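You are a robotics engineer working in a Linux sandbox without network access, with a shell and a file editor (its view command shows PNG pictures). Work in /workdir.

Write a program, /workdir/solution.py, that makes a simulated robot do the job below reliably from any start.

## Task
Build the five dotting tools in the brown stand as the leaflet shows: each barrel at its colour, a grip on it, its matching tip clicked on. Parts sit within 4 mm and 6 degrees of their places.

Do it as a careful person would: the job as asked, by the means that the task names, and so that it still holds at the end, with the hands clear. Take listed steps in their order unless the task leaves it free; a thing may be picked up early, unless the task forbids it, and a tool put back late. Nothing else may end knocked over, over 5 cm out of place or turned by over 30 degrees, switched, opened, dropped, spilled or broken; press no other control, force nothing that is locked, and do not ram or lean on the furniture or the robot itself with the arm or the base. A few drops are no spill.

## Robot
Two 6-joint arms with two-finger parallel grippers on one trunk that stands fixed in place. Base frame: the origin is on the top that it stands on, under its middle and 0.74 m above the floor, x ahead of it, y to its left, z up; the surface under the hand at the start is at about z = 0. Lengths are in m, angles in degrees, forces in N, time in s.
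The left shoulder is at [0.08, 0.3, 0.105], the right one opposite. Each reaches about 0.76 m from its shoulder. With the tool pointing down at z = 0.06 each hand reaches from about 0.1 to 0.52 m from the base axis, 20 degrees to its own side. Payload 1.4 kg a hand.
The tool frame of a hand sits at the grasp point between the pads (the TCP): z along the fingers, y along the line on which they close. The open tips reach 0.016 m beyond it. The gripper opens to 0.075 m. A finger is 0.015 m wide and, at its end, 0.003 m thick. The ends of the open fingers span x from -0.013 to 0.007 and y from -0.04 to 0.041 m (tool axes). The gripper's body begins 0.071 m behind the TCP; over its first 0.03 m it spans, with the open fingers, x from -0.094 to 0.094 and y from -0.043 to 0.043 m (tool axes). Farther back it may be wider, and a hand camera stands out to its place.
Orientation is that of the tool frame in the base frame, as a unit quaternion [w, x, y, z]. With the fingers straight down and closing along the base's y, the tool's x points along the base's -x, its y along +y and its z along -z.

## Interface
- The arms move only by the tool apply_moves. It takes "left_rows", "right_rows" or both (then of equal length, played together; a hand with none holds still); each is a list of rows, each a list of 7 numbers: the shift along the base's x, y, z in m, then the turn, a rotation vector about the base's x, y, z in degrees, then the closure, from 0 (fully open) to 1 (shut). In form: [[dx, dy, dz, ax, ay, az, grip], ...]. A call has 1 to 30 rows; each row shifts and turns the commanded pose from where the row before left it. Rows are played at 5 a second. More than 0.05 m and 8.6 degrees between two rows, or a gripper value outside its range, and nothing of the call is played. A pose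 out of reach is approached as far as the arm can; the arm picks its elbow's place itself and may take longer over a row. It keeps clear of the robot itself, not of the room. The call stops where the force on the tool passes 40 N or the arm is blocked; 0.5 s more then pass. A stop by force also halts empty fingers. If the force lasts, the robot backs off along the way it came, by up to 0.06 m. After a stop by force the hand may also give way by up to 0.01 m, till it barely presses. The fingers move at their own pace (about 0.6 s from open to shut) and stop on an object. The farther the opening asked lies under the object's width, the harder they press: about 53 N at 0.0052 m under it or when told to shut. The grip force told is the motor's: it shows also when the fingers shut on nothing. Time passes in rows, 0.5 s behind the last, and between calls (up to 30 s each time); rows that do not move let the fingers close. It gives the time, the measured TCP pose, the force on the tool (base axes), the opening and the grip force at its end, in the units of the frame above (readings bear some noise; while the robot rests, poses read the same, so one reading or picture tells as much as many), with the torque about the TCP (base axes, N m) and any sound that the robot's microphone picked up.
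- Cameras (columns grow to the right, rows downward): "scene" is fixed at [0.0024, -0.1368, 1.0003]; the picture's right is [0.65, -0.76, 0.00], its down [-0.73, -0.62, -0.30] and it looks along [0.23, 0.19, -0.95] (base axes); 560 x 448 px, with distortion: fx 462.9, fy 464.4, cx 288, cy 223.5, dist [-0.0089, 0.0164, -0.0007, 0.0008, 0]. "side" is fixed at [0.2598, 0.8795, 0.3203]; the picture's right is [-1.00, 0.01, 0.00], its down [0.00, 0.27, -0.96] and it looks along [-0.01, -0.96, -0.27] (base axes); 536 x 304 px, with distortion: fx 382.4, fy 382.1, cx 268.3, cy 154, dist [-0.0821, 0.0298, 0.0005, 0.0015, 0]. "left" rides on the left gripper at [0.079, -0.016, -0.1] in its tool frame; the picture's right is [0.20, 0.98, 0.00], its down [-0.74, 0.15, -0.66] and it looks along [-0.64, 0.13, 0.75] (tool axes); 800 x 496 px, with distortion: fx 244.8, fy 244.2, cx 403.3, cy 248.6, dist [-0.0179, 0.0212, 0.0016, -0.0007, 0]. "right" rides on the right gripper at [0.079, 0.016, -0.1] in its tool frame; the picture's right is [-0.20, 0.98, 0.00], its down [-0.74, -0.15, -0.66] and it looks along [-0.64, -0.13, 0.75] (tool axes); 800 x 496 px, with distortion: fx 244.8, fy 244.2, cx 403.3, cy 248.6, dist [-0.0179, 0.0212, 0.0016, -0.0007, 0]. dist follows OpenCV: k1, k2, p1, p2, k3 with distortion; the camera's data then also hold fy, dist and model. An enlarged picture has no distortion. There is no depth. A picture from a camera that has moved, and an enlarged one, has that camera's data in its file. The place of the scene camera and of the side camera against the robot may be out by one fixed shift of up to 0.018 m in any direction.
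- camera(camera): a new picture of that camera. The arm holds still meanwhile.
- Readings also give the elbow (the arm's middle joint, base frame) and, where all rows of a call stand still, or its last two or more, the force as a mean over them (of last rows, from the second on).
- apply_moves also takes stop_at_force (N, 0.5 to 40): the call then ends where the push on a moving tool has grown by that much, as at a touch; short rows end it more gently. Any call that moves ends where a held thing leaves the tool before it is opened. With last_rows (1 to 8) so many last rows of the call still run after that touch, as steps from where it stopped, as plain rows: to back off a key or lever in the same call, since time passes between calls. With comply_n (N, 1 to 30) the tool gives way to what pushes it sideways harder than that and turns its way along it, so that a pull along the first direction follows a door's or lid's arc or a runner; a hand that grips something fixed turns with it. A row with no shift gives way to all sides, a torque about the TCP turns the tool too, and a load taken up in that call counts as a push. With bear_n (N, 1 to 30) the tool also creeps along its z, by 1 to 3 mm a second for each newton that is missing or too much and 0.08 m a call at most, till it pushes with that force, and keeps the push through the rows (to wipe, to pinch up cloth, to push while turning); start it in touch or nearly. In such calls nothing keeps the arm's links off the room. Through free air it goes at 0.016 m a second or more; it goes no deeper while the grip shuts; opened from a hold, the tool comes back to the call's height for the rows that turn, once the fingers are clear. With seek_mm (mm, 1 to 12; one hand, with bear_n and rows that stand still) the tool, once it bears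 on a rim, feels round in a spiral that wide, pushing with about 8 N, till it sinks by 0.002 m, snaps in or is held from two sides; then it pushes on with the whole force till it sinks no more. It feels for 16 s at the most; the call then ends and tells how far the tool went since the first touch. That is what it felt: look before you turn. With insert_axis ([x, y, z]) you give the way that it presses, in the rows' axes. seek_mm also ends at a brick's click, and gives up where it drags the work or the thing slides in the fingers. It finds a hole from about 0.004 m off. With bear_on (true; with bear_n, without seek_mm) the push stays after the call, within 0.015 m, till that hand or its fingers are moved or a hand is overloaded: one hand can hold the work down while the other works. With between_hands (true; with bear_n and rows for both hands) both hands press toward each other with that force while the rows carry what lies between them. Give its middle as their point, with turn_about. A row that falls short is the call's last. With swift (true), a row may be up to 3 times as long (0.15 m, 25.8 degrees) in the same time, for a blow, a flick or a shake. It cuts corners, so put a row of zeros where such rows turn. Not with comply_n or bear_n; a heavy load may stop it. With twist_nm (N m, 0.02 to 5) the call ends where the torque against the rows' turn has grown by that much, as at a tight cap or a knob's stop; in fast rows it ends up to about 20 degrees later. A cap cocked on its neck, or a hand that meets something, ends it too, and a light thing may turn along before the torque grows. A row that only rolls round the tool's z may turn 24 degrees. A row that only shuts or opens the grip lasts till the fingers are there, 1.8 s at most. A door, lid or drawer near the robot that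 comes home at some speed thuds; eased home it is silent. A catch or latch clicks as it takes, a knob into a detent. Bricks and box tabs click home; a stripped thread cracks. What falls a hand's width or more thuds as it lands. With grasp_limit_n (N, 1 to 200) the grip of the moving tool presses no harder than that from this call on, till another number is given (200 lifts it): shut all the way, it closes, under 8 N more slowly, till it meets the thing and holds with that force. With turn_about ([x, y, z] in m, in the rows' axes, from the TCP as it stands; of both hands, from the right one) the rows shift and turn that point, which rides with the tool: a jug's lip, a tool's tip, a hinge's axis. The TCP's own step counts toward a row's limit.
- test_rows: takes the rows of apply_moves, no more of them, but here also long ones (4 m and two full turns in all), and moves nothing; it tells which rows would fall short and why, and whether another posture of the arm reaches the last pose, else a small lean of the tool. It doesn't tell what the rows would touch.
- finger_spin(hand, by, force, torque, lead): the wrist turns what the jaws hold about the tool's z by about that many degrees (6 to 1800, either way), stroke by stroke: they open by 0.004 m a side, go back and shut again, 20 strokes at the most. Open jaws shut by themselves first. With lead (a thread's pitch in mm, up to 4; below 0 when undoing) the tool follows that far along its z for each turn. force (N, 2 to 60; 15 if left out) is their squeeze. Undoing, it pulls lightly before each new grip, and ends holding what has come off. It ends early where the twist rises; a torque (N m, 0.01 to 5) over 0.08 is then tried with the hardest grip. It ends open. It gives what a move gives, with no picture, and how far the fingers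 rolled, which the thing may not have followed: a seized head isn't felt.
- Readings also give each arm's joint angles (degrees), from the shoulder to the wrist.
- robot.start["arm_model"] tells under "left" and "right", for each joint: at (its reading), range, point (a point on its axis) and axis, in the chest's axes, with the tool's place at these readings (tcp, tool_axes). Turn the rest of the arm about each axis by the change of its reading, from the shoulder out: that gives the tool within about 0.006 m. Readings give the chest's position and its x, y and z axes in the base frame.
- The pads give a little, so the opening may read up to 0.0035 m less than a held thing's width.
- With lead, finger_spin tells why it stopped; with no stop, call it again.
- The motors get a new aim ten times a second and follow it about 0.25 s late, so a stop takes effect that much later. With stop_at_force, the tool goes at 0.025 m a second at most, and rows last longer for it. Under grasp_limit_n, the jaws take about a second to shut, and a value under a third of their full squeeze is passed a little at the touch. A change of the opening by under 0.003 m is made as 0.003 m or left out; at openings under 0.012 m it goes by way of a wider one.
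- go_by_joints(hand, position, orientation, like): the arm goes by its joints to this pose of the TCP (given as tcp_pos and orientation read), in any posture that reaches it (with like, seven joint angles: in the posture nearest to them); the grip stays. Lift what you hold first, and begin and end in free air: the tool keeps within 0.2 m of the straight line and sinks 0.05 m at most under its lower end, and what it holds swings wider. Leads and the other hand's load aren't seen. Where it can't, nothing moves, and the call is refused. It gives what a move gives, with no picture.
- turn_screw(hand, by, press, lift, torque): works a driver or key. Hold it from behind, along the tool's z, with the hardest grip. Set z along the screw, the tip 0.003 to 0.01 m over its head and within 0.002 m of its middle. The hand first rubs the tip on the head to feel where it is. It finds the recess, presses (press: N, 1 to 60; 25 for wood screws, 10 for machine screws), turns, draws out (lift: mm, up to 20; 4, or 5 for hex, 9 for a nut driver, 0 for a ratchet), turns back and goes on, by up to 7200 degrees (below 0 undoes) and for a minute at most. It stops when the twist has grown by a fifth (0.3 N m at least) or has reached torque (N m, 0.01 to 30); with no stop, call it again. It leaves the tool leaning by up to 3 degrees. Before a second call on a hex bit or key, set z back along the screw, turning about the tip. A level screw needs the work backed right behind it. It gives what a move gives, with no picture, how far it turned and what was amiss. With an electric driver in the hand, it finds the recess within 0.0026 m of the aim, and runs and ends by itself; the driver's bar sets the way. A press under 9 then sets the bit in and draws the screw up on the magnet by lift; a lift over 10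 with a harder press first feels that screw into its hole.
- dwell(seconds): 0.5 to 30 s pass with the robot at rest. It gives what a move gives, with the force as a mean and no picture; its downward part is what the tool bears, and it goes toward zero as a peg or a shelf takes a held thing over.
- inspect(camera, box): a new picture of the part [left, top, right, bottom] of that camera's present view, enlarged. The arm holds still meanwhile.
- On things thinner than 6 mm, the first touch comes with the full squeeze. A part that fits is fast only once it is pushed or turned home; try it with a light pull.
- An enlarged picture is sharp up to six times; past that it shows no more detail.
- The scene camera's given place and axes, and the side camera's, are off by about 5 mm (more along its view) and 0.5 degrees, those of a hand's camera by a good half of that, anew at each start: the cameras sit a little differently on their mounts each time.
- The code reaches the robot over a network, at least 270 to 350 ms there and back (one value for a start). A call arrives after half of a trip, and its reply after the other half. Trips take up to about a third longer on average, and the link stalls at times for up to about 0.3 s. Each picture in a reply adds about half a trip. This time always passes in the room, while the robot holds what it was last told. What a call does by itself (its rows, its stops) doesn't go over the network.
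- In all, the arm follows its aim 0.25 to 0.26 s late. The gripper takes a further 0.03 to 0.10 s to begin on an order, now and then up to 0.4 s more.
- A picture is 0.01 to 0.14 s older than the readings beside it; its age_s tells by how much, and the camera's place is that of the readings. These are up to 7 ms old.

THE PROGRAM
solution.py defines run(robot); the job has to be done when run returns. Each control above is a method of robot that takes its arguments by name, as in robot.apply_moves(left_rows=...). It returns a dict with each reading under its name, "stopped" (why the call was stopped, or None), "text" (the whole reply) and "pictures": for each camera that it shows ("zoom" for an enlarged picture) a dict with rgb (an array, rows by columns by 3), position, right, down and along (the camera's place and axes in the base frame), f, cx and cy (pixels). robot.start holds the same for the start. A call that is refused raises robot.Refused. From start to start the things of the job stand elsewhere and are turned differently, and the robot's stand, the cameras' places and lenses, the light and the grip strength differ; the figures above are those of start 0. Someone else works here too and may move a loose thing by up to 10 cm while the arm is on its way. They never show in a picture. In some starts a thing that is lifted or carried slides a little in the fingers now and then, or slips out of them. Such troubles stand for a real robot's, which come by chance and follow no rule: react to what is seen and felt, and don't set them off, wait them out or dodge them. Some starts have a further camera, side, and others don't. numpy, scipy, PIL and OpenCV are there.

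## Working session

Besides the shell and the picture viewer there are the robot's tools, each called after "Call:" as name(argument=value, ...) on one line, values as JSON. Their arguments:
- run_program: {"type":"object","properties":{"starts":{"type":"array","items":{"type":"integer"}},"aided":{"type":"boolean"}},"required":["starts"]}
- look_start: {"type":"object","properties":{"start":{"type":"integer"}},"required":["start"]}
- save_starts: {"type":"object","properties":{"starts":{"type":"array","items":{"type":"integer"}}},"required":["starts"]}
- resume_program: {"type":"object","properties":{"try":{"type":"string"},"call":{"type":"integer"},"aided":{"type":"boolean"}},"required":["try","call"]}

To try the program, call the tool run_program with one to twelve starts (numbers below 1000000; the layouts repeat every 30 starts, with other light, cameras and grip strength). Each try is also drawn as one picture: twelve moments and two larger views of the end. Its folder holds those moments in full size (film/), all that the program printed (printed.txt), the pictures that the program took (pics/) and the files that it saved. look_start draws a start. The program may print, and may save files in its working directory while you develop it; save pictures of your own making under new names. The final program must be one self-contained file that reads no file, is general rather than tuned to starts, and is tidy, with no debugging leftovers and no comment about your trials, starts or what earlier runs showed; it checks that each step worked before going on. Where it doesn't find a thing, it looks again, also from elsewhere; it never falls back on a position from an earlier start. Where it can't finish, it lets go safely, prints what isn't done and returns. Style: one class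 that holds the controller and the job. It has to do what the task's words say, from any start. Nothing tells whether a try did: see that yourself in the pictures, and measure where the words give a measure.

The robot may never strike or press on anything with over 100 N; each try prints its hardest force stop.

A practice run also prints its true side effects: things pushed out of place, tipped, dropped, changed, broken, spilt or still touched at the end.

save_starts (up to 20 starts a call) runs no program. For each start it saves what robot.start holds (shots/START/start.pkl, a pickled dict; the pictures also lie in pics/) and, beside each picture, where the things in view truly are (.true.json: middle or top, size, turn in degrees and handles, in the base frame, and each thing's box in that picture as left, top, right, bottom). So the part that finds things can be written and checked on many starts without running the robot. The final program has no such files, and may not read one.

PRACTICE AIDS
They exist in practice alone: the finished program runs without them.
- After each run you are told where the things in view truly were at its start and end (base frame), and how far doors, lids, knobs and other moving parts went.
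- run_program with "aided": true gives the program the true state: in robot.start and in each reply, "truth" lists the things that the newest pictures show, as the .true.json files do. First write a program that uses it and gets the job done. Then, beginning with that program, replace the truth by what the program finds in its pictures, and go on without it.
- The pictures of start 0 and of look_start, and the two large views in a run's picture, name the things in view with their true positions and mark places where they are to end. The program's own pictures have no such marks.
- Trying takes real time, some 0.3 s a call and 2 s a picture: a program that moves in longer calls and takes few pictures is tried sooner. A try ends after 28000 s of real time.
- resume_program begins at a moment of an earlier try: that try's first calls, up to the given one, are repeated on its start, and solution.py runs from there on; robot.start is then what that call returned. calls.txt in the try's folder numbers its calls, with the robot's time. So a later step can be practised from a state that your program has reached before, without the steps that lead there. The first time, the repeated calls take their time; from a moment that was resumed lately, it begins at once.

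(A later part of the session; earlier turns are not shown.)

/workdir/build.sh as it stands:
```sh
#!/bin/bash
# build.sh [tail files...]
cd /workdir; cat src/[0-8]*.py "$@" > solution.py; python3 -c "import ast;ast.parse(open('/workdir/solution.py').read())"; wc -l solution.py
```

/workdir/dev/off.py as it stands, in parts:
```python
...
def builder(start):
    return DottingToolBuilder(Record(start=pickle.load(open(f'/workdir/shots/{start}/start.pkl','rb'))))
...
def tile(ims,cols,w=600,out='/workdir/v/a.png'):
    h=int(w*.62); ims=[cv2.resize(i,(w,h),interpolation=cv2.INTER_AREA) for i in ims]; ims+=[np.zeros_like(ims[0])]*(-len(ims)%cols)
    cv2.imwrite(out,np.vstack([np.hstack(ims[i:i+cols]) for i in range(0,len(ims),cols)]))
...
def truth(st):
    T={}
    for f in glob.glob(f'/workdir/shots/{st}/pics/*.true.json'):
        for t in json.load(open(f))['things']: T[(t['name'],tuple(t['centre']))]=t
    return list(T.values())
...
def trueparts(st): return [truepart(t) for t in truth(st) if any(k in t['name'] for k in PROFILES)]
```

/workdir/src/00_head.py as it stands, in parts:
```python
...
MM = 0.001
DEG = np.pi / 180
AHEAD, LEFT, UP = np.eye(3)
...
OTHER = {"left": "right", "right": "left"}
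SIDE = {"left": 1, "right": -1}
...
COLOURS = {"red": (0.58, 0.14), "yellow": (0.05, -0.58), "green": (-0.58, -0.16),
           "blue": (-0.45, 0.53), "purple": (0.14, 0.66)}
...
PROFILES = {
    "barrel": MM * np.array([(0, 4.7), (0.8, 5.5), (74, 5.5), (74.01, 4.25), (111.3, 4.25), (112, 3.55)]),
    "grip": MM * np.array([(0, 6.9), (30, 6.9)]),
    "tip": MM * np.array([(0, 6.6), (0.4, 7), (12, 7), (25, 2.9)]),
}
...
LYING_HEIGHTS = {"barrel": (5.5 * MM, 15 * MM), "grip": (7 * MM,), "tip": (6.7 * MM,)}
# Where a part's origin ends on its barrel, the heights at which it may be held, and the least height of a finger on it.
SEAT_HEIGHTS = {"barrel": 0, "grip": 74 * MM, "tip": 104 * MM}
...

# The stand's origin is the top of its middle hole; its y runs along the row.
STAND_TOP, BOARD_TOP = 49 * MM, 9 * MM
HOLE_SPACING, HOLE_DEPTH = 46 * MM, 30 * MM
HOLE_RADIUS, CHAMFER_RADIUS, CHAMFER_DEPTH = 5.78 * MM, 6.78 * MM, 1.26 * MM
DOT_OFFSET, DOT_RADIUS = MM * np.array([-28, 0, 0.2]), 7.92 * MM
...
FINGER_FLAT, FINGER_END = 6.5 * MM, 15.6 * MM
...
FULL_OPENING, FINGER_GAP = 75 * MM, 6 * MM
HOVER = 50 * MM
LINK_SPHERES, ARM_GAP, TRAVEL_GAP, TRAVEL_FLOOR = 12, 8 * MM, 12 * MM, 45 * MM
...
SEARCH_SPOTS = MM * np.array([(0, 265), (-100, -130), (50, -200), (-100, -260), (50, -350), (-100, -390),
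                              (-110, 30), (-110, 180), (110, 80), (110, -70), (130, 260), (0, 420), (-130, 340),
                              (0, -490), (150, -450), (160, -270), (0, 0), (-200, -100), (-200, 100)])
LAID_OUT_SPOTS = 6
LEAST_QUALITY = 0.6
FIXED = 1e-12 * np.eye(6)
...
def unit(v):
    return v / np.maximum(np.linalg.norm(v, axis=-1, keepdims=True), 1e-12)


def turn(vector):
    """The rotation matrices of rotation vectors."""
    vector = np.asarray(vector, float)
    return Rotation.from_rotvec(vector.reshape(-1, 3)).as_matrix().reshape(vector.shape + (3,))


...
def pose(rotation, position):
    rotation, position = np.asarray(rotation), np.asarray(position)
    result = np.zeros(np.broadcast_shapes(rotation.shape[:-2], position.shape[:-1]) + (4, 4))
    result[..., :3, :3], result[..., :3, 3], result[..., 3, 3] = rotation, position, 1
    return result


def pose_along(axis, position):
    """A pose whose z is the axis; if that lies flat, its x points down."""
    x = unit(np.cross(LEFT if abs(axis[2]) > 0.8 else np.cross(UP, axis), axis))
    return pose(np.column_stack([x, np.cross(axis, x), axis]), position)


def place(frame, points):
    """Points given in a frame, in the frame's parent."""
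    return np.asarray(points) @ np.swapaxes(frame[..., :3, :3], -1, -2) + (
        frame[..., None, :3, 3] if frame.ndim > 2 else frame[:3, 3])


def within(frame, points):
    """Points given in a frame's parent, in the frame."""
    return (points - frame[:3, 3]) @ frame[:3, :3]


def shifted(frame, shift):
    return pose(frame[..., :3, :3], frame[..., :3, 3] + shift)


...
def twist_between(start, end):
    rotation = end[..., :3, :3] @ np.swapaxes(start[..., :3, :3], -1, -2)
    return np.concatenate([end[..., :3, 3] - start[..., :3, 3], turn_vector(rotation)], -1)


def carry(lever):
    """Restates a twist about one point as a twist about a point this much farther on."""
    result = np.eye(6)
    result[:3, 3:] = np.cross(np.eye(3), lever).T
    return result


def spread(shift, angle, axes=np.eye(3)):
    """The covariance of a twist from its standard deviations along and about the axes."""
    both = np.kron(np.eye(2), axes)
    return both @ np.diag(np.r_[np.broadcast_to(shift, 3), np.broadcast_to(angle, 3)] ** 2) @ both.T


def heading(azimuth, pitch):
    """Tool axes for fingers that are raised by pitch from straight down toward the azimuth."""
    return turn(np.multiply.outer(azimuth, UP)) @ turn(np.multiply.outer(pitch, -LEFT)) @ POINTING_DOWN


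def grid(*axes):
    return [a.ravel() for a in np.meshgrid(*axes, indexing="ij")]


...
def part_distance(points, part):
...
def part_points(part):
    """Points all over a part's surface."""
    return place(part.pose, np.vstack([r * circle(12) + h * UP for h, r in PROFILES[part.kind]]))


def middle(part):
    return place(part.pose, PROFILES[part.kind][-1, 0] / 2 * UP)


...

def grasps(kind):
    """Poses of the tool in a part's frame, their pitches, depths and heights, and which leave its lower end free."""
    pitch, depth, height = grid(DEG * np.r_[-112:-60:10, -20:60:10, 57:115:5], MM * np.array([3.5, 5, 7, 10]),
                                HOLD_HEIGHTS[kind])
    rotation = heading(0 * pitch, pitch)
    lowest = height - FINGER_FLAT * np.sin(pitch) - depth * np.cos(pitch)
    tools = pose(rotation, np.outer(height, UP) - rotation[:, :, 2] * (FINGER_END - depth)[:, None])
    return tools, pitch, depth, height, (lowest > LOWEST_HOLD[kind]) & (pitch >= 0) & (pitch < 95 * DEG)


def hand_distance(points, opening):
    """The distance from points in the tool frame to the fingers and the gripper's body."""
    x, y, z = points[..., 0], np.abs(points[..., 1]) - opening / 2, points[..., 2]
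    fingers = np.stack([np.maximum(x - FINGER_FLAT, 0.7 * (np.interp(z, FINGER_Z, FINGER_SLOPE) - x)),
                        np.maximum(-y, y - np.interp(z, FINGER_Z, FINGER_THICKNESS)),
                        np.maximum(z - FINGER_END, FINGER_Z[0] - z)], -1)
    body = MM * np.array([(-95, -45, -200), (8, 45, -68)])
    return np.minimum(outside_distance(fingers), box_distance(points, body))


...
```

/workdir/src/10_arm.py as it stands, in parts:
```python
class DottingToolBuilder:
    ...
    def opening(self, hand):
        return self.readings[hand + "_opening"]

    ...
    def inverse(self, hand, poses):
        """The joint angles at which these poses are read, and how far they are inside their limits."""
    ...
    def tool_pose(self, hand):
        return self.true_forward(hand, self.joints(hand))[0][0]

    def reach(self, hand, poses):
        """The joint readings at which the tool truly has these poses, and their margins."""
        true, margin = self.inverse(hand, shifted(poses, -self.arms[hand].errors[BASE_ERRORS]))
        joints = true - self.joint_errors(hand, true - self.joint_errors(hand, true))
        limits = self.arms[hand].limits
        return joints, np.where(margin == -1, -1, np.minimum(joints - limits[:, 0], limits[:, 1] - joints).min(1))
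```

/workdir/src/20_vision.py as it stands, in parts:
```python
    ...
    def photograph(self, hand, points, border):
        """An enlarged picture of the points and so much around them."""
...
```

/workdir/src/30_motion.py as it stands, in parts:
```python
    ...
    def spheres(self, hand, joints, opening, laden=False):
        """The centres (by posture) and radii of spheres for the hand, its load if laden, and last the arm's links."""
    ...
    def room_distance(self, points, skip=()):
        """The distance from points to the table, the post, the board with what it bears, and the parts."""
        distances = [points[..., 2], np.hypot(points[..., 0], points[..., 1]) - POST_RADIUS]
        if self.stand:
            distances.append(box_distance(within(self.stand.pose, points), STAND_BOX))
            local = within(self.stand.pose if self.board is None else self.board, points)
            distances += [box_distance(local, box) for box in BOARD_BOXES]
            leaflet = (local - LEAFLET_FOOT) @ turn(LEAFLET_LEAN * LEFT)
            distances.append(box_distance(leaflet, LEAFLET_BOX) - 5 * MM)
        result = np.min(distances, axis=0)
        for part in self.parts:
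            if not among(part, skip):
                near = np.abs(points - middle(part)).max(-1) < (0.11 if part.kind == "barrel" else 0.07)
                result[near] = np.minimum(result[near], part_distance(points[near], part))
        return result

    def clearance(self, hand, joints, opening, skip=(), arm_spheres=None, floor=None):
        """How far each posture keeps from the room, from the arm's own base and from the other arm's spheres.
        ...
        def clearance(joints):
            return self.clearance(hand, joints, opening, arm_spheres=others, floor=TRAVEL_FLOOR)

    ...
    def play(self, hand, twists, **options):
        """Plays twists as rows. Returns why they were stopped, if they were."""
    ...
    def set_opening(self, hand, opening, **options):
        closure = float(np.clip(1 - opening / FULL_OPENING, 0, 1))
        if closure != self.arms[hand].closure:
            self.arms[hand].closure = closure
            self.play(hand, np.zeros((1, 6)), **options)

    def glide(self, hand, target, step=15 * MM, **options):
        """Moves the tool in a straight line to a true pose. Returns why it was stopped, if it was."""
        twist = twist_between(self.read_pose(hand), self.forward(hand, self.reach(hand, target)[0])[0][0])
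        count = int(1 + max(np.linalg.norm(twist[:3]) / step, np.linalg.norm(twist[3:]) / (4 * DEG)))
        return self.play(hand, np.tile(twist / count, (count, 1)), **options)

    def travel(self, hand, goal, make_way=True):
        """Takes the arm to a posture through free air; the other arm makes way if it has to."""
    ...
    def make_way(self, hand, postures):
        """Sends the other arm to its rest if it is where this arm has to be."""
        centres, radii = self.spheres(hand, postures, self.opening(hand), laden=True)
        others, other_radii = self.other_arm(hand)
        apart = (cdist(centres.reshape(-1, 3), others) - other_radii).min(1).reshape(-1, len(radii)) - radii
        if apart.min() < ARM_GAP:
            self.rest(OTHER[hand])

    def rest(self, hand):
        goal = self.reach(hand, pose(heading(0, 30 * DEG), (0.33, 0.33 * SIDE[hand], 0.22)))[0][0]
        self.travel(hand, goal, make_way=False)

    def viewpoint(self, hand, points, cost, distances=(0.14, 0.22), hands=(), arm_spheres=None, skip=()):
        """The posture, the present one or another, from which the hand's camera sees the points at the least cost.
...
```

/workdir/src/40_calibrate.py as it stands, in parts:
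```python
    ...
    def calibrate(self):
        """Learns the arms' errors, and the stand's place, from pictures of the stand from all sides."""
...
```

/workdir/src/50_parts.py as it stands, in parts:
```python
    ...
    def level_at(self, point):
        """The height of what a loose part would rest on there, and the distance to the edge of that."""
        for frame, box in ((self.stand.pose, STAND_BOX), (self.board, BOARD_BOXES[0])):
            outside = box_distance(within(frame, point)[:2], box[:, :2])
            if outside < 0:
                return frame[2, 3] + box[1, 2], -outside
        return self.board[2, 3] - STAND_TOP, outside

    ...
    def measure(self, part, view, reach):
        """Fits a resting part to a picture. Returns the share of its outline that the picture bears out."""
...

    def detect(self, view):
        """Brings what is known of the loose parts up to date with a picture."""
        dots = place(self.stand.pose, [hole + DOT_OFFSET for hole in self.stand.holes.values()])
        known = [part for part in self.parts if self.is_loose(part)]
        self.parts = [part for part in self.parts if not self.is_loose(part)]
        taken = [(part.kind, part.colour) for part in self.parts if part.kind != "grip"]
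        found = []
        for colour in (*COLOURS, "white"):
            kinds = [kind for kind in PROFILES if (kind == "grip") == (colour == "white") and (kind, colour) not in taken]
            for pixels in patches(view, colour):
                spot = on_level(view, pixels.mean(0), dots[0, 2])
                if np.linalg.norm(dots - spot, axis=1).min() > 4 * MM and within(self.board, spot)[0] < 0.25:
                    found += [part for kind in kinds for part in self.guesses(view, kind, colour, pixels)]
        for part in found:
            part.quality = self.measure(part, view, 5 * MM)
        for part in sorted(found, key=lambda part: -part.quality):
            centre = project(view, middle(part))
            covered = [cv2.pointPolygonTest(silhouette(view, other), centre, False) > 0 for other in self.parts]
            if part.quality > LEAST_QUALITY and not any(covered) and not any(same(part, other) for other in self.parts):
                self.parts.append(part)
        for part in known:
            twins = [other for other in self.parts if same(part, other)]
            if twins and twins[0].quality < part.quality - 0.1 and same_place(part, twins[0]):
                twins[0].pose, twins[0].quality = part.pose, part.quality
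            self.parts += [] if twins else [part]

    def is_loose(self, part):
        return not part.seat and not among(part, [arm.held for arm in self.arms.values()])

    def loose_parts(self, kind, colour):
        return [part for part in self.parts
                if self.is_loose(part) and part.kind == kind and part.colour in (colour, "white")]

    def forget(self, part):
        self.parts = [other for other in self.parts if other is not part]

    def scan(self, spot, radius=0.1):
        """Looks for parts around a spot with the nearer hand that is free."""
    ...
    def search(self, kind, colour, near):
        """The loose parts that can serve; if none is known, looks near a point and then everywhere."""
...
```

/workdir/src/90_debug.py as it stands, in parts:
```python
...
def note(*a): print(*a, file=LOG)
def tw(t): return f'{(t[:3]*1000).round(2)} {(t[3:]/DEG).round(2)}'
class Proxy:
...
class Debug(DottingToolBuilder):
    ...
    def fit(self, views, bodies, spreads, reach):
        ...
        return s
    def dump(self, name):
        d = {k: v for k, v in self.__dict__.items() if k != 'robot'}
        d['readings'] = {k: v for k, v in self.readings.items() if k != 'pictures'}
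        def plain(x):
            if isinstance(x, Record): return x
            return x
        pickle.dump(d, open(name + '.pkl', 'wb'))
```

```bash
cd /workdir && cat > src/60_plan.py <<'E'

    # ----- Choosing how to hold a part -----

    def built(self, kind, colour):
        """The part of this kind that has been built into the tool of this colour, or None."""
        return next((part for part in self.parts if (part.kind, part.seat) == (kind, colour)), None)

    def seat_pose(self, kind, colour):
        """Where a part of this kind is to end in the tool of this colour."""
        if kind == "barrel":
            return self.stand.pose @ pose(np.eye(3), self.stand.holes[colour] - ENTRY_DEPTHS[kind] * UP)
        return self.built("barrel", colour).pose @ pose(np.eye(3), SEAT_HEIGHTS[kind] * UP)

    def cheapest(self, hand, tools, costs, opening, skip):
        """The cost and the index of the best of these poses for the tool to come down to."""
        joints, margins = self.reach(hand, np.concatenate([shifted(tools, rise * UP) for rise in RISES]))
        joints, margins = joints.reshape(len(RISES), -1, 6), margins.reshape(len(RISES), -1).min(0)
        costs = costs + np.where(margins > 3 * DEG, np.maximum(1.2 - margins / (12 * DEG), 0) ** 2, np.inf)
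        best = np.inf, None
        for batch in np.array_split(np.argsort(costs), 1 + len(costs) // 6):
            if len(batch) and costs[batch[0]] < best[0]:
                clear = self.clearance(hand, joints[:, batch].reshape(-1, 6), opening, skip).reshape(len(RISES), -1).min(0)
                totals = costs[batch] + np.where(clear > 0, np.maximum(1 - clear / (4 * MM), 0) ** 2, np.inf)
                best = min(best, (totals.min(), batch[totals.argmin()]), key=lambda choice: choice[0])
        return best

    def best_take(self, hand, part, grasp):
        """The cost of taking a resting part with this grasp, the part's frame, and the grasp spun about its axis."""
        origin, axis = part.pose[:3, 3], part.pose[:3, 2]
        frames = [pose_along(axis, origin)]
        if part.kind == "grip":
            frames.append(pose_along(-axis, origin + PROFILES["grip"][-1, 0] * axis))
        options = [(frame, spun) for frame in frames for spun in SPINS @ grasp
                   if abs((frame @ spun)[2, 1]) < 0.1 and (frame @ spun)[2, 2] < -0.4]
        if not options:
            return np.inf, None
        tools = np.array([frame @ spun for frame, spun in options])
        cost, best = self.cheapest(hand, tools, self.wrist_cost(hand, tools), open_width(part.kind), [part])
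        return cost, None if best is None else options[best]

    def best_seating(self, hand, kind, colour, grasp):
        """The cost of seating a part that is held with this grasp, and the tool's pose then."""
        tools = self.seat_pose(kind, colour) @ SPINS @ grasp
        own = [part for part in self.parts if part.seat == colour]
        cost, best = self.cheapest(hand, tools, self.wrist_cost(hand, tools), open_width(kind), own)
        return cost, None if best is None else tools[best]

    def wrist_cost(self, hand, tools):
        """Grows as the wrist bends sideways and rolls."""
        bends = (self.inverse(hand, tools)[0] - self.arms[hand].at)[:, 4:]
        return bends ** 2 @ (0.5, 0.1)

    def plan_transfer(self, part, colour):
        """The best way to take a part from where it rests straight to its seat, or None."""
        best = None
        for own_cost, grasp in grasps(part.kind):
            for hand in self.arms:
                if best and own_cost >= best.cost:
                    return best
                cost, take = self.best_take(hand, part, grasp)
                if own_cost + cost < (best.cost if best else np.inf):
                    cost += own_cost + self.best_seating(hand, part.kind, colour, grasp)[0]
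                    if cost < (best.cost if best else np.inf):
                        best = Record(cost=cost, hand=hand, part=part, frame=take[0], grasp=take[1])
        return best
E
python3 - <<'E'
p='/workdir/src/00_head.py'; s=open(p).read()
a=s.index('def grasps(kind)'); b=s.index('def hand_distance')
s=s[:a]+'''def grasps(kind, reverse=False):
    """(cost, pose of the tool in the part's frame), best first, for grasps that leave the part's lower end free.

    Reversed grasps have the camera over the part's upper end instead; they serve only to turn it round.
    """
    hold = HOLDS[kind]
    pitch, depth, height = grid(DEG * np.array(hold.pitches), MM * np.array(hold.depths), MM * np.array(hold.heights))
    costs = abs(pitch - pitch[0]) / (25 * DEG) + abs(depth - depth[0]) / (6 * MM) + abs(height - height[0]) / (10 * MM)
    free = height - FINGER_FLAT * np.sin(pitch) - depth * np.cos(pitch) > hold.lowest * MM
    rotation = heading(0 * pitch, np.pi - pitch if reverse else pitch) @ turn(np.pi * reverse * UP)
    tools = pose(rotation, np.outer(height, UP) - rotation[:, :, 2] * (FINGER_END - depth)[:, None])
    return [(costs[k], tools[k]) for k in np.argsort(costs) if free[k]]


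def open_width(kind):
    return HOLDS[kind].width * MM + 2 * FINGER_GAP


SPINS = pose(turn(np.outer(np.arange(0, 360, 10) * DEG, UP)), np.zeros(3))


'''+s[b:]
a=s.index("# Where a part's origin ends"); b=s.index("# The stand's origin")
s=s[:a]+'''# Where a part's origin ends on its barrel, and how far the part slides into or onto what takes it.
SEAT_HEIGHTS = {"barrel": 0, "grip": 74 * MM, "tip": 104 * MM}
ENTRY_DEPTHS = {"barrel": 30 * MM, "grip": 38 * MM, "tip": 8 * MM}
# Ways to hold a part, in degrees and mm, the best first: the fingers' pitch from the axis, how far their ends
# pass it and at what height; then the part's width there and the least height of a finger on it.
HOLDS = {
    "barrel": Record(pitches=(68, 73, 63, 78, 58, 85, 40), depths=(7, 5, 3.5), heights=(87, 92), width=8.5, lowest=75),
    "grip": Record(pitches=(30, 20, 40, 10, 50, 0, 60, 70, 80, 90), depths=(8, 5, 3.5), heights=(20, 23), width=14, lowest=8),
    "tip": Record(pitches=(72, 77, 67, 82, 62, 87, 52, 92, 40, 25), depths=(5, 3.5), heights=(10.5, 12), width=14, lowest=2.3),
}

'''+s[b:]
s=s.replace("HOLE_SPACING, HOLE_DEPTH = 46 * MM, 30 * MM","HOLE_SPACING = 46 * MM")
s=s.replace("HOVER = 50 * MM","HOVER, RISES = 55 * MM, MM * np.array([0, 12, 30, 55])")
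open(p,'w').write(s)
p='/workdir/src/30_motion.py'; s=open(p).read()
s=s.replace("result[near] = np.minimum(result[near], part_distance(points[near], part))","result[near] = np.minimum(result[near], part_distance(points[near], part) - 2 * MM)")
open(p,'w').write(s)
E
cd dev; cat > p1.py <<'E'
from off import *
def setup(st):
    b=builder(st); T=truth(st); bd=[t for t in T if 'board' in t['name']][0]['centre']
    b.stand=Record(kind='stand',holes={c:(2-k)*HOLE_SPACING*LEFT for k,c in enumerate(COLOURS)},pose=pose(np.eye(3),(bd[0]-.034,bd[1],.049))); b.board=b.stand.pose
    b.parts=trueparts(st)
    for p in b.parts:
        if p.kind=='tip' and p.pose[2,2]>.9: p.pose[2,3]=b.level_at(middle(p))[0]
        elif p.kind=='tip':
            m=middle(p); ax=unit(unit(p.pose[:3,2]*(1,1,0))-.22*UP); m[2]=max(b.level_at(m+d)[0] for d in (-.01*ax,0*ax))+.0067; p.pose=pose_along(ax,m-.0125*ax)
    return b
if __name__=='__main__':
  for st in map(int,sys.argv[1:]):
    b=setup(st); t=time.time(); out=[]
    for kind in PROFILES:
        for col in (list(COLOURS)[::-1] if kind=='barrel' else COLOURS):
            ps=b.loose_parts(kind,col)
            if not ps: out.append(f'{kind[0]}{col[0]}:?'); continue
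            p=max(ps,key=lambda p:p.pose[1,3]); pl=b.plan_transfer(p,col)
            if pl:
                c,tool=b.best_seating(pl.hand,kind,col,pl.grasp); z=tool[:3,2]
                out.append(f'{kind[0]}{col[0]}:{pl.hand[0]}{pl.cost:.1f}/p{np.degrees(np.arccos(-z[2])):.0f}/a{np.degrees(np.arctan2(z[1],z[0])):.0f}')
            else: out.append(f'{kind[0]}{col[0]}:NONE({(middle(p)*1000).round()},{np.degrees(np.arctan2(p.pose[1,2],p.pose[0,2])):.0f})')
            p.pose=b.seat_pose(kind,col); p.seat=col
    print(st,f'{time.time()-t:.0f}s',' '.join(out),flush=True)
E
python3 p1.py 0 1 2 3 4 5 6 19 20
```

```text
0 1s bp:l0.7/p85/a-50 bb:l0.7/p85/a-50 bg:l0.9/p78/a-40 by:l1.3/p78/a-20 br:l1.3/p78/a-60 gr:r0.0/p30/a60 gy:l0.0/p30/a-40 gg:r0.0/p30/a50 gb:r0.0/p30/a50 gp:NONE([ 370. -358.    7.],13) tr:r1.0/p72/a60 ty:r1.3/p77/a50 tg:r0.8/p72/a50 tb:r1.0/p77/a50 tp:r1.0/p72/a50
1 1s bp:l0.7/p85/a-50 bb:l1.1/p78/a-40 bg:l1.2/p78/a-20 by:l1.7/p85/a10 br:l1.5/p78/a10 gr:l0.0/p30/a-20 gy:l0.0/p30/a-30 gg:r0.0/p30/a60 gb:r0.0/p30/a60 gp:r0.0/p30/a50 tr:l1.0/p52/a-20 ty:r1.1/p72/a60 tg:r0.9/p72/a60 tb:r1.0/p52/a60 tp:r0.9/p77/a50
2 1s bp:l0.7/p85/a-50 bb:l1.1/p78/a-40 bg:l1.2/p78/a-20 by:l1.7/p85/a10 br:l1.6/p78/a10 gr:l0.0/p30/a-20 gy:l0.0/p30/a-30 gg:l0.0/p30/a-40 gb:r0.0/p30/a60 gp:r3.0/p80/a50 tr:l1.0/p52/a-20 ty:r1.2/p82/a40 tg:NONE([ 184. -267.    7.],59) tb:r1.2/p87/a40 tp:r1.0/p82/a50
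3 1s bp:l0.7/p85/a-60 bb:l0.7/p85/a-50 bg:l0.7/p85/a-50 by:l0.9/p78/a-40 br:l1.1/p78/a-20 gr:r0.0/p30/a60 gy:r0.0/p30/a50 gg:r0.0/p30/a50 gb:r0.0/p30/a50 gp:r0.0/p30/a40 tr:r1.0/p77/a50 ty:r1.5/p87/a40 tg:r1.2/p87/a40 tb:l1.1/p52/a-30 tp:NONE([ 170. -273.    7.],37)
4 1s bp:l0.7/p85/a-50 bb:l1.1/p78/a-40 bg:l1.2/p78/a-20 by:l1.7/p85/a10 br:l1.5/p78/a10 gr:l0.0/p30/a-20 gy:l0.0/p30/a-30 gg:r0.0/p30/a60 gb:r0.0/p30/a60 gp:r0.0/p30/a50 tr:NONE([ 302. -188.   16.],147) ty:NONE([269. -58.  16.],96) tg:NONE([ 216. -269.   16.],-157) tb:r1.0/p52/a60 tp:r1.1/p82/a50
5 1s bp:l0.5/p78/a-60 bb:l0.6/p78/a-50 bg:l0.7/p73/a-50 by:l1.0/p73/a-40 br:l1.0/p73/a-40 gr:l0.2/p30/a-40 gy:r0.0/p30/a60 gg:l0.0/p30/a-50 gb:r0.0/p30/a60 gp:r0.0/p30/a50 tr:NONE([ 176. -232.   16.],173) ty:NONE([ 135. -101.    7.],-36) tg:r1.3/p87/a40 tb:l1.1/p52/a-30 tp:l1.1/p52/a-80Traceback (most recent call last):
  File "/workdir/dev/p1.py", line 13, in <module>
    b=setup(st); t=time.time(); out=[]
  File "/workdir/dev/p1.py", line 3, in setup
    b=builder(st); T=truth(st); bd=[t for t in T if 'board' in t['name']][0]['centre']
                                   ~~~~~~~~~~~~~~~~~~~~~~~~~~~~~~~~~~~~~~^^^
IndexError: list index out of range
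```

```bash
cd /workdir && cat > src/70_handle.py <<'E'

    # ----- Taking a part -----

    def look_again(self, hand, part):
        """Measures a part from just above it. Returns whether it is still about where it was."""
        view = self.photograph(hand, part_points(part), 14 * MM)
        before = middle(part)
        for reach in (10 * MM, 3 * MM):
            quality = self.measure(part, view, reach)
        part.pose, part.quality = pose_along(part.pose[:3, 2], part.pose[:3, 3]), quality
        return quality > LEAST_QUALITY and np.linalg.norm(middle(part) - before) < 20 * MM

    def take(self, plan):
        """Picks a part up as planned."""
        hand, part, arm = plan.hand, plan.part, self.arms[plan.hand]
        part.pose = plan.frame
        self.set_opening(hand, open_width(part.kind))
        self.travel(hand, self.reach(hand, shifted(part.pose @ plan.grasp, HOVER * UP))[0][0])
        for rise in (18 * MM, 0):
            if not self.look_again(hand, part):
                self.forget(part)
                raise RuntimeError(f"the {part.colour} {part.kind} is not where it was")
            self.glide(hand, shifted(part.pose @ plan.grasp, rise * UP), stop_at_force=10)
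        self.glide(hand, part.pose @ plan.grasp, stop_at_force=10)
        self.set_opening(hand, 0)
        if not self.feels(hand, part):
            raise RuntimeError(f"the fingers did not get hold of the {part.colour} {part.kind}")
        in_hand = np.linalg.inv(self.tool_pose(hand)) @ part.pose
        pinch = place(in_hand, (plan.grasp[2, 3] + plan.grasp[2, 2] * FINGER_END / 2) * UP)
        axis = unit(in_hand[:3, 2] * (1, 0, 1))
        arm.held, arm.in_hand = part, pose_along(axis, pinch * (1, 0, 1) - axis * np.linalg.norm(pinch - in_hand[:3, 3]))
        self.glide(hand, shifted(self.tool_pose(hand), HOVER * UP))
        view = self.photograph(hand, part_points(part), 10 * MM)
        view.spread = FIXED
        self.fit([view], [part], [self.held_spread(hand, 2 * MM)], 5 * MM)
        arm.in_hand = np.linalg.inv(self.tool_pose(hand)) @ part.pose

    def feels(self, hand, part):
        """Whether the shut fingers are as far apart as the part is wide."""
        return -4 * MM < self.opening(hand) - HOLDS[part.kind].width * MM < 3.5 * MM

    def held_spread(self, hand, slide):
        """How far a held part may be from where it is thought to be: it cannot move toward a finger."""
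        tool = self.tool_pose(hand)
        lever = carry(self.arms[hand].held.pose[:3, 3] - place(tool, FINGER_END / 2 * UP))
        return lever @ spread((slide, 0.5 * MM, slide), DEG * np.array([0.7, 5, 0.7]), tool[:3, :3]) @ lever.T

    # ----- Seating a part -----

    def watch(self, hand, colour, seated):
        """Takes the other hand to where its camera sees the held part and its seat from the side."""
        part, other = self.arms[hand].held, OTHER[hand]
        entry = self.seat_pose(part.kind, colour)[:3, 3] + ENTRY_DEPTHS[part.kind] * UP
        points = entry + np.outer(MM * np.array([0.5, 60, 115] if part.kind == "barrel" else [-4, 3, 22]), UP)
        entering = shifted(seated, ENTRY_DEPTHS[part.kind] * UP)
        ahead = unit(((entering @ self.arms[hand].mount)[:3, 3] - entry) * (1, 1, 0))
        postures = self.reach(hand, np.array([shifted(seated, rise * UP) for rise in RISES]))[0]
        centres, radii = self.spheres(hand, postures, open_width(part.kind))
        slope = 0.25 if part.kind == "barrel" else 0.2

        def cost(tools, eyes):
            return 4 * (unit(eyes * (1, 1, 0)) @ ahead) ** 2 + 4 * (eyes[:, 2] - slope) ** 2

        self.set_opening(other, FULL_OPENING)
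        goal = self.viewpoint(other, points, cost, (0.12, 0.2), [(entering, self.opening(hand))],
                              (centres.reshape(-1, 3), np.tile(radii, len(RISES))),
                              [own for own in self.parts if own.seat == colour] + [part])
        if goal is None:
            raise RuntimeError("no place was found to watch the seat from")
        self.travel(other, goal, make_way=False)

    def compare(self, hand, part, colour, doubt, reach):
        """Measures a part and what takes it with both cameras. Returns the seat, and how well each was seen."""
        taker = self.stand if part.kind == "barrel" else self.built("barrel", colour)
        seat = self.seat_pose(part.kind, colour)
        points = place(seat, np.outer([ENTRY_DEPTHS[part.kind], ENTRY_DEPTHS[part.kind] - 15 * MM], UP))
        if part.kind == "barrel":
            points = np.vstack([points, points + DOT_OFFSET])
            own = spread(1 * MM, 0.3 * DEG)
        else:
            lever = carry(taker.pose[:3, 3] - points[0])
            own = lever @ spread(1.5 * MM, 0.4 * DEG) @ lever.T
        views = [self.photograph(name, np.vstack([points, part_points(part)]), 10 * MM) for name in (hand, OTHER[hand])]
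        views[1].spread, views[0].spread = views[1].spread + spread(1.5 * MM, 0.2 * DEG), FIXED
        before = taker.pose
        support = self.fit(views, [part, taker], [doubt, own], reach)
        seat = self.seat_pose(part.kind, colour)
        taker.pose = before
        return seat, support

    def aim(self, hand, seat, height):
        """The tool's pose that puts the held part on the seat's axis, so high above the seat."""
        part = self.arms[hand].held
        tilt = np.cross(part.pose[:3, 2], seat[:3, 2])
        return pose(turn(tilt) @ part.pose[:3, :3], place(seat, height * UP)) @ np.linalg.inv(self.arms[hand].in_hand)

    def look_at_seat(self, hand, colour, reach):
        arm = self.arms[hand]
        seat, support = self.compare(hand, arm.held, colour, self.held_spread(hand, reach / 2), reach)
        arm.in_hand = np.linalg.inv(self.tool_pose(hand)) @ arm.held.pose
        self.report(seat, arm.held, support)
        return seat

    def report(self, seat, part, support):
        pass

    def line_up(self, hand, colour):
        """Brings the held part to just above what takes it. Returns the seat."""
        part = self.arms[hand].held
        wanted = ENTRY_DEPTHS[part.kind] + 2 * MM
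        seat = self.look_at_seat(hand, colour, 6 * MM)
        for _ in range(8):
            self.glide(hand, self.aim(hand, seat, wanted))
            seat = self.look_at_seat(hand, colour, 2 * MM)
            off = within(seat, part.pose[:3, 3])
            if np.hypot(*off[:2]) < 0.6 * MM and abs(off[2] - wanted) < 1.5 * MM:
                break
        return seat

    def seat_part(self, hand, colour):
        """Carries the held part to its seat, pushes it home and lets go."""
        arm = self.arms[hand]
        part = arm.held
        seated = self.best_seating(hand, part.kind, colour, np.linalg.inv(arm.in_hand))[1]
        if seated is None:
            raise RuntimeError(f"the {part.kind} cannot be seated the way it is held")
        self.make_way(hand, self.reach(hand, np.array([shifted(seated, rise * UP) for rise in RISES]))[0])
        self.travel(hand, self.reach(hand, shifted(seated, (ENTRY_DEPTHS[part.kind] + 20 * MM) * UP))[0][0])
        self.watch(hand, colour, seated)
        self.glide(hand, shifted(seated, (ENTRY_DEPTHS[part.kind] + 10 * MM) * UP))
        seat = self.line_up(hand, colour)
        self.glide(hand, self.aim(hand, seat, -4 * MM), step=4 * MM, stop_at_force=8)
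        seat = self.look_at_seat(hand, colour, 4 * MM)
        if part.kind == "tip":
            self.play(hand, np.zeros((5, 6)), bear_n=25, insert_axis=[0, 0, -1])
            seat = self.look_at_seat(hand, colour, 4 * MM)
        arm.held = None
        self.set_opening(hand, open_width(part.kind))
        self.glide(hand, shifted(self.tool_pose(hand), HOVER * UP))
        part.seat = colour
        seat, support = self.compare(hand, part, colour, spread(3 * MM, 2 * DEG), 6 * MM)
        self.report(seat, part, support)
E
cat > src/80_job.py <<'E'

    # ----- The job -----

    def survey(self):
        for spot in place(self.board, np.pad(SEARCH_SPOTS[:LAID_OUT_SPOTS], ((0, 0), (0, 1)))):
            self.scan(spot)

    def build_in(self, kind, colour):
        parts = self.search(kind, colour, self.stand.pose[:3, 3])
        plans = [plan for plan in (self.plan_transfer(part, colour) for part in parts) if plan]
        if not plans:
            raise RuntimeError("no plan")
        plan = min(plans, key=lambda plan: plan.cost)
        self.take(plan)
        self.seat_part(plan.hand, colour)
E
python3 - <<'E'
p='/workdir/src/60_plan.py'; s=open(p).read()
s=s.replace('''                if own_cost + cost < (best.cost if best else np.inf):
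                    cost += own_cost + self.best_seating(hand, part.kind, colour, grasp)[0]
''','''                cost += own_cost + (SIDE[hand] * (middle(part)[1] - self.stand.pose[1, 3]) < 0)
                if cost < (best.cost if best else np.inf):
                    cost += self.best_seating(hand, part.kind, colour, grasp)[0]
''')
open(p,'w').write(s)
p='/workdir/src/90_debug.py'; s=open(p).read()
s=s.replace("    def dump(self, name):","""    def detect(self, view):
        self.quiet = True; super().detect(view); self.quiet = False
        note('  detect pic', view.n, ' '.join(f'{p.colour[:2]}{p.kind[0]}:{p.quality:.2f}' for p in self.parts if self.is_loose(p)))
    def report(self, seat, part, support):
        note('  >> off', within(seat, part.pose[:3, 3]) * 1000, 'tilt', (part.pose[:3, 2] @ seat[:3, :3])[:2] / DEG, 'seat', seat[:3, 3] * 1000, seat[:2, 2] / DEG, 'sup', support.round(2).tolist(), 'sd', np.sqrt(np.diag(part.doubt))[:3] * 1000)
    def take(self, plan):
        note('TAKE', plan.hand, plan.part.colour, plan.part.kind, middle(plan.part) * 1000, plan.part.pose[:3, 2], 'cost', round(plan.cost, 2), 'grasp pitch', round(np.degrees(np.arccos(-plan.grasp[2, 2]))))
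        super().take(plan)
        note('  in hand vs plan', tw(twist_between(plan.grasp, np.linalg.inv(self.arms[plan.hand].in_hand))))
    def dump(self, name):""")
open(p,'w').write(s)
E
cat > dev/r3.py <<'E'
def run(robot):
    b = Debug(Proxy(robot))
    try:
        b.quiet=True; b.calibrate(); b.quiet=False
        b.survey(); b.dump('state')
        for kind,colour in (('barrel','green'),('barrel','yellow'),('grip','yellow'),('tip','yellow'),('grip','green'),('tip','green')):
            b.build_in(kind,colour)
        b.rest('left'); b.rest('right'); robot.camera(camera='scene')
    except Exception: note(traceback.format_exc()); print(traceback.format_exc())
E
./build.sh src/90_debug.py dev/r3.py
```

```text
1404 solution.py
```

Call:
run_program(starts=[0])

```text
start 0: the program ran to its end; ended at 198 s after 123 calls; force stops 0; side effects: none; picture: runs/013_start0/film.png
truly, at the start (base frame, m): red tool barrel middle [0.319, 0.323, 0.024], turned 90.0 degrees; white ribbed grip middle [0.376, -0.131, 0.024], turned -54.0 degrees; yellow tool barrel middle [0.319, 0.407, 0.024], turned 90.0 degrees; white ribbed grip middle [0.348, -0.163, 0.024], turned -90.0 degrees; green tool barrel middle [0.319, 0.239, 0.024], turned 90.0 degrees; white ribbed grip middle [0.368, -0.214, 0.024], turned 72.0 degrees; blue tool barrel middle [0.319, 0.365, 0.024], turned 90.0 degrees; white ribbed grip middle [0.348, -0.247, 0.024], turned -90.0 degrees; purple tool barrel middle [0.319, 0.281, 0.024], turned 90.0 degrees; white ribbed grip middle [0.37, -0.358, 0.007], turned 13.0 degrees; red ball tip middle [0.234, -0.264, 0.014], turned -106.0 degrees; yellow ball tip middle [0.222, -0.13, 0.014], turned -55.0 degrees; green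 ball tip middle [0.235, -0.33, 0.014], turned 75.0 degrees; blue ball tip middle [0.185, -0.137, 0.005], turned 147.0 degrees; purple ball tip middle [0.232, -0.186, 0.015], turned -85.0 degrees; tool work board middle [0.348, 0.059, 0.012], turned -90.0 degrees
truly, at the end (base frame, m): red tool barrel middle [0.319, 0.323, 0.024], turned 90.0 degrees; white ribbed grip middle [0.376, -0.131, 0.024], turned -54.0 degrees; yellow tool barrel middle [0.317, 0.103, 0.075], turned 50.0 degrees; white ribbed grip middle [0.348, -0.163, 0.024], turned -90.0 degrees; green tool barrel middle [0.317, 0.057, 0.075], turned 49.0 degrees; white ribbed grip middle [0.368, -0.214, 0.024], turned 72.0 degrees; blue tool barrel middle [0.319, 0.365, 0.024], turned 90.0 degrees; white ribbed grip middle [0.317, 0.103, 0.108], turned -41.0 degrees; purple tool barrel middle [0.319, 0.281, 0.024], turned 90.0 degrees; white ribbed grip middle [0.37, -0.358, 0.007], turned 13.0 degrees; red ball tip middle [0.233, -0.264, 0.014], turned -147.0 degrees; yellow ball tip middle [0.221, -0.131, 0.014], turned -93.0 degrees; green ball tip middle [0.234, -0.33, 0.014], turned 116.0 degrees; blue ball tip middle [0.185, -0.137, 0.005], turned 147.0 degrees; purple ball tip middle [0.231, -0.187, 0.014], turned -132.0 degrees; brown tool stand middle [0.311, 0.057, 0.029], turned -90.0 degrees
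Traceback (most recent call last):
  File "solution.py", line 1402, in run
    b.build_in(kind,colour)
    ~~~~~~~~~~^^^^^^^^^^^^^
  File "solution.py", line 1336, in build_in
    raise RuntimeError("no plan")
RuntimeError: no plan
```

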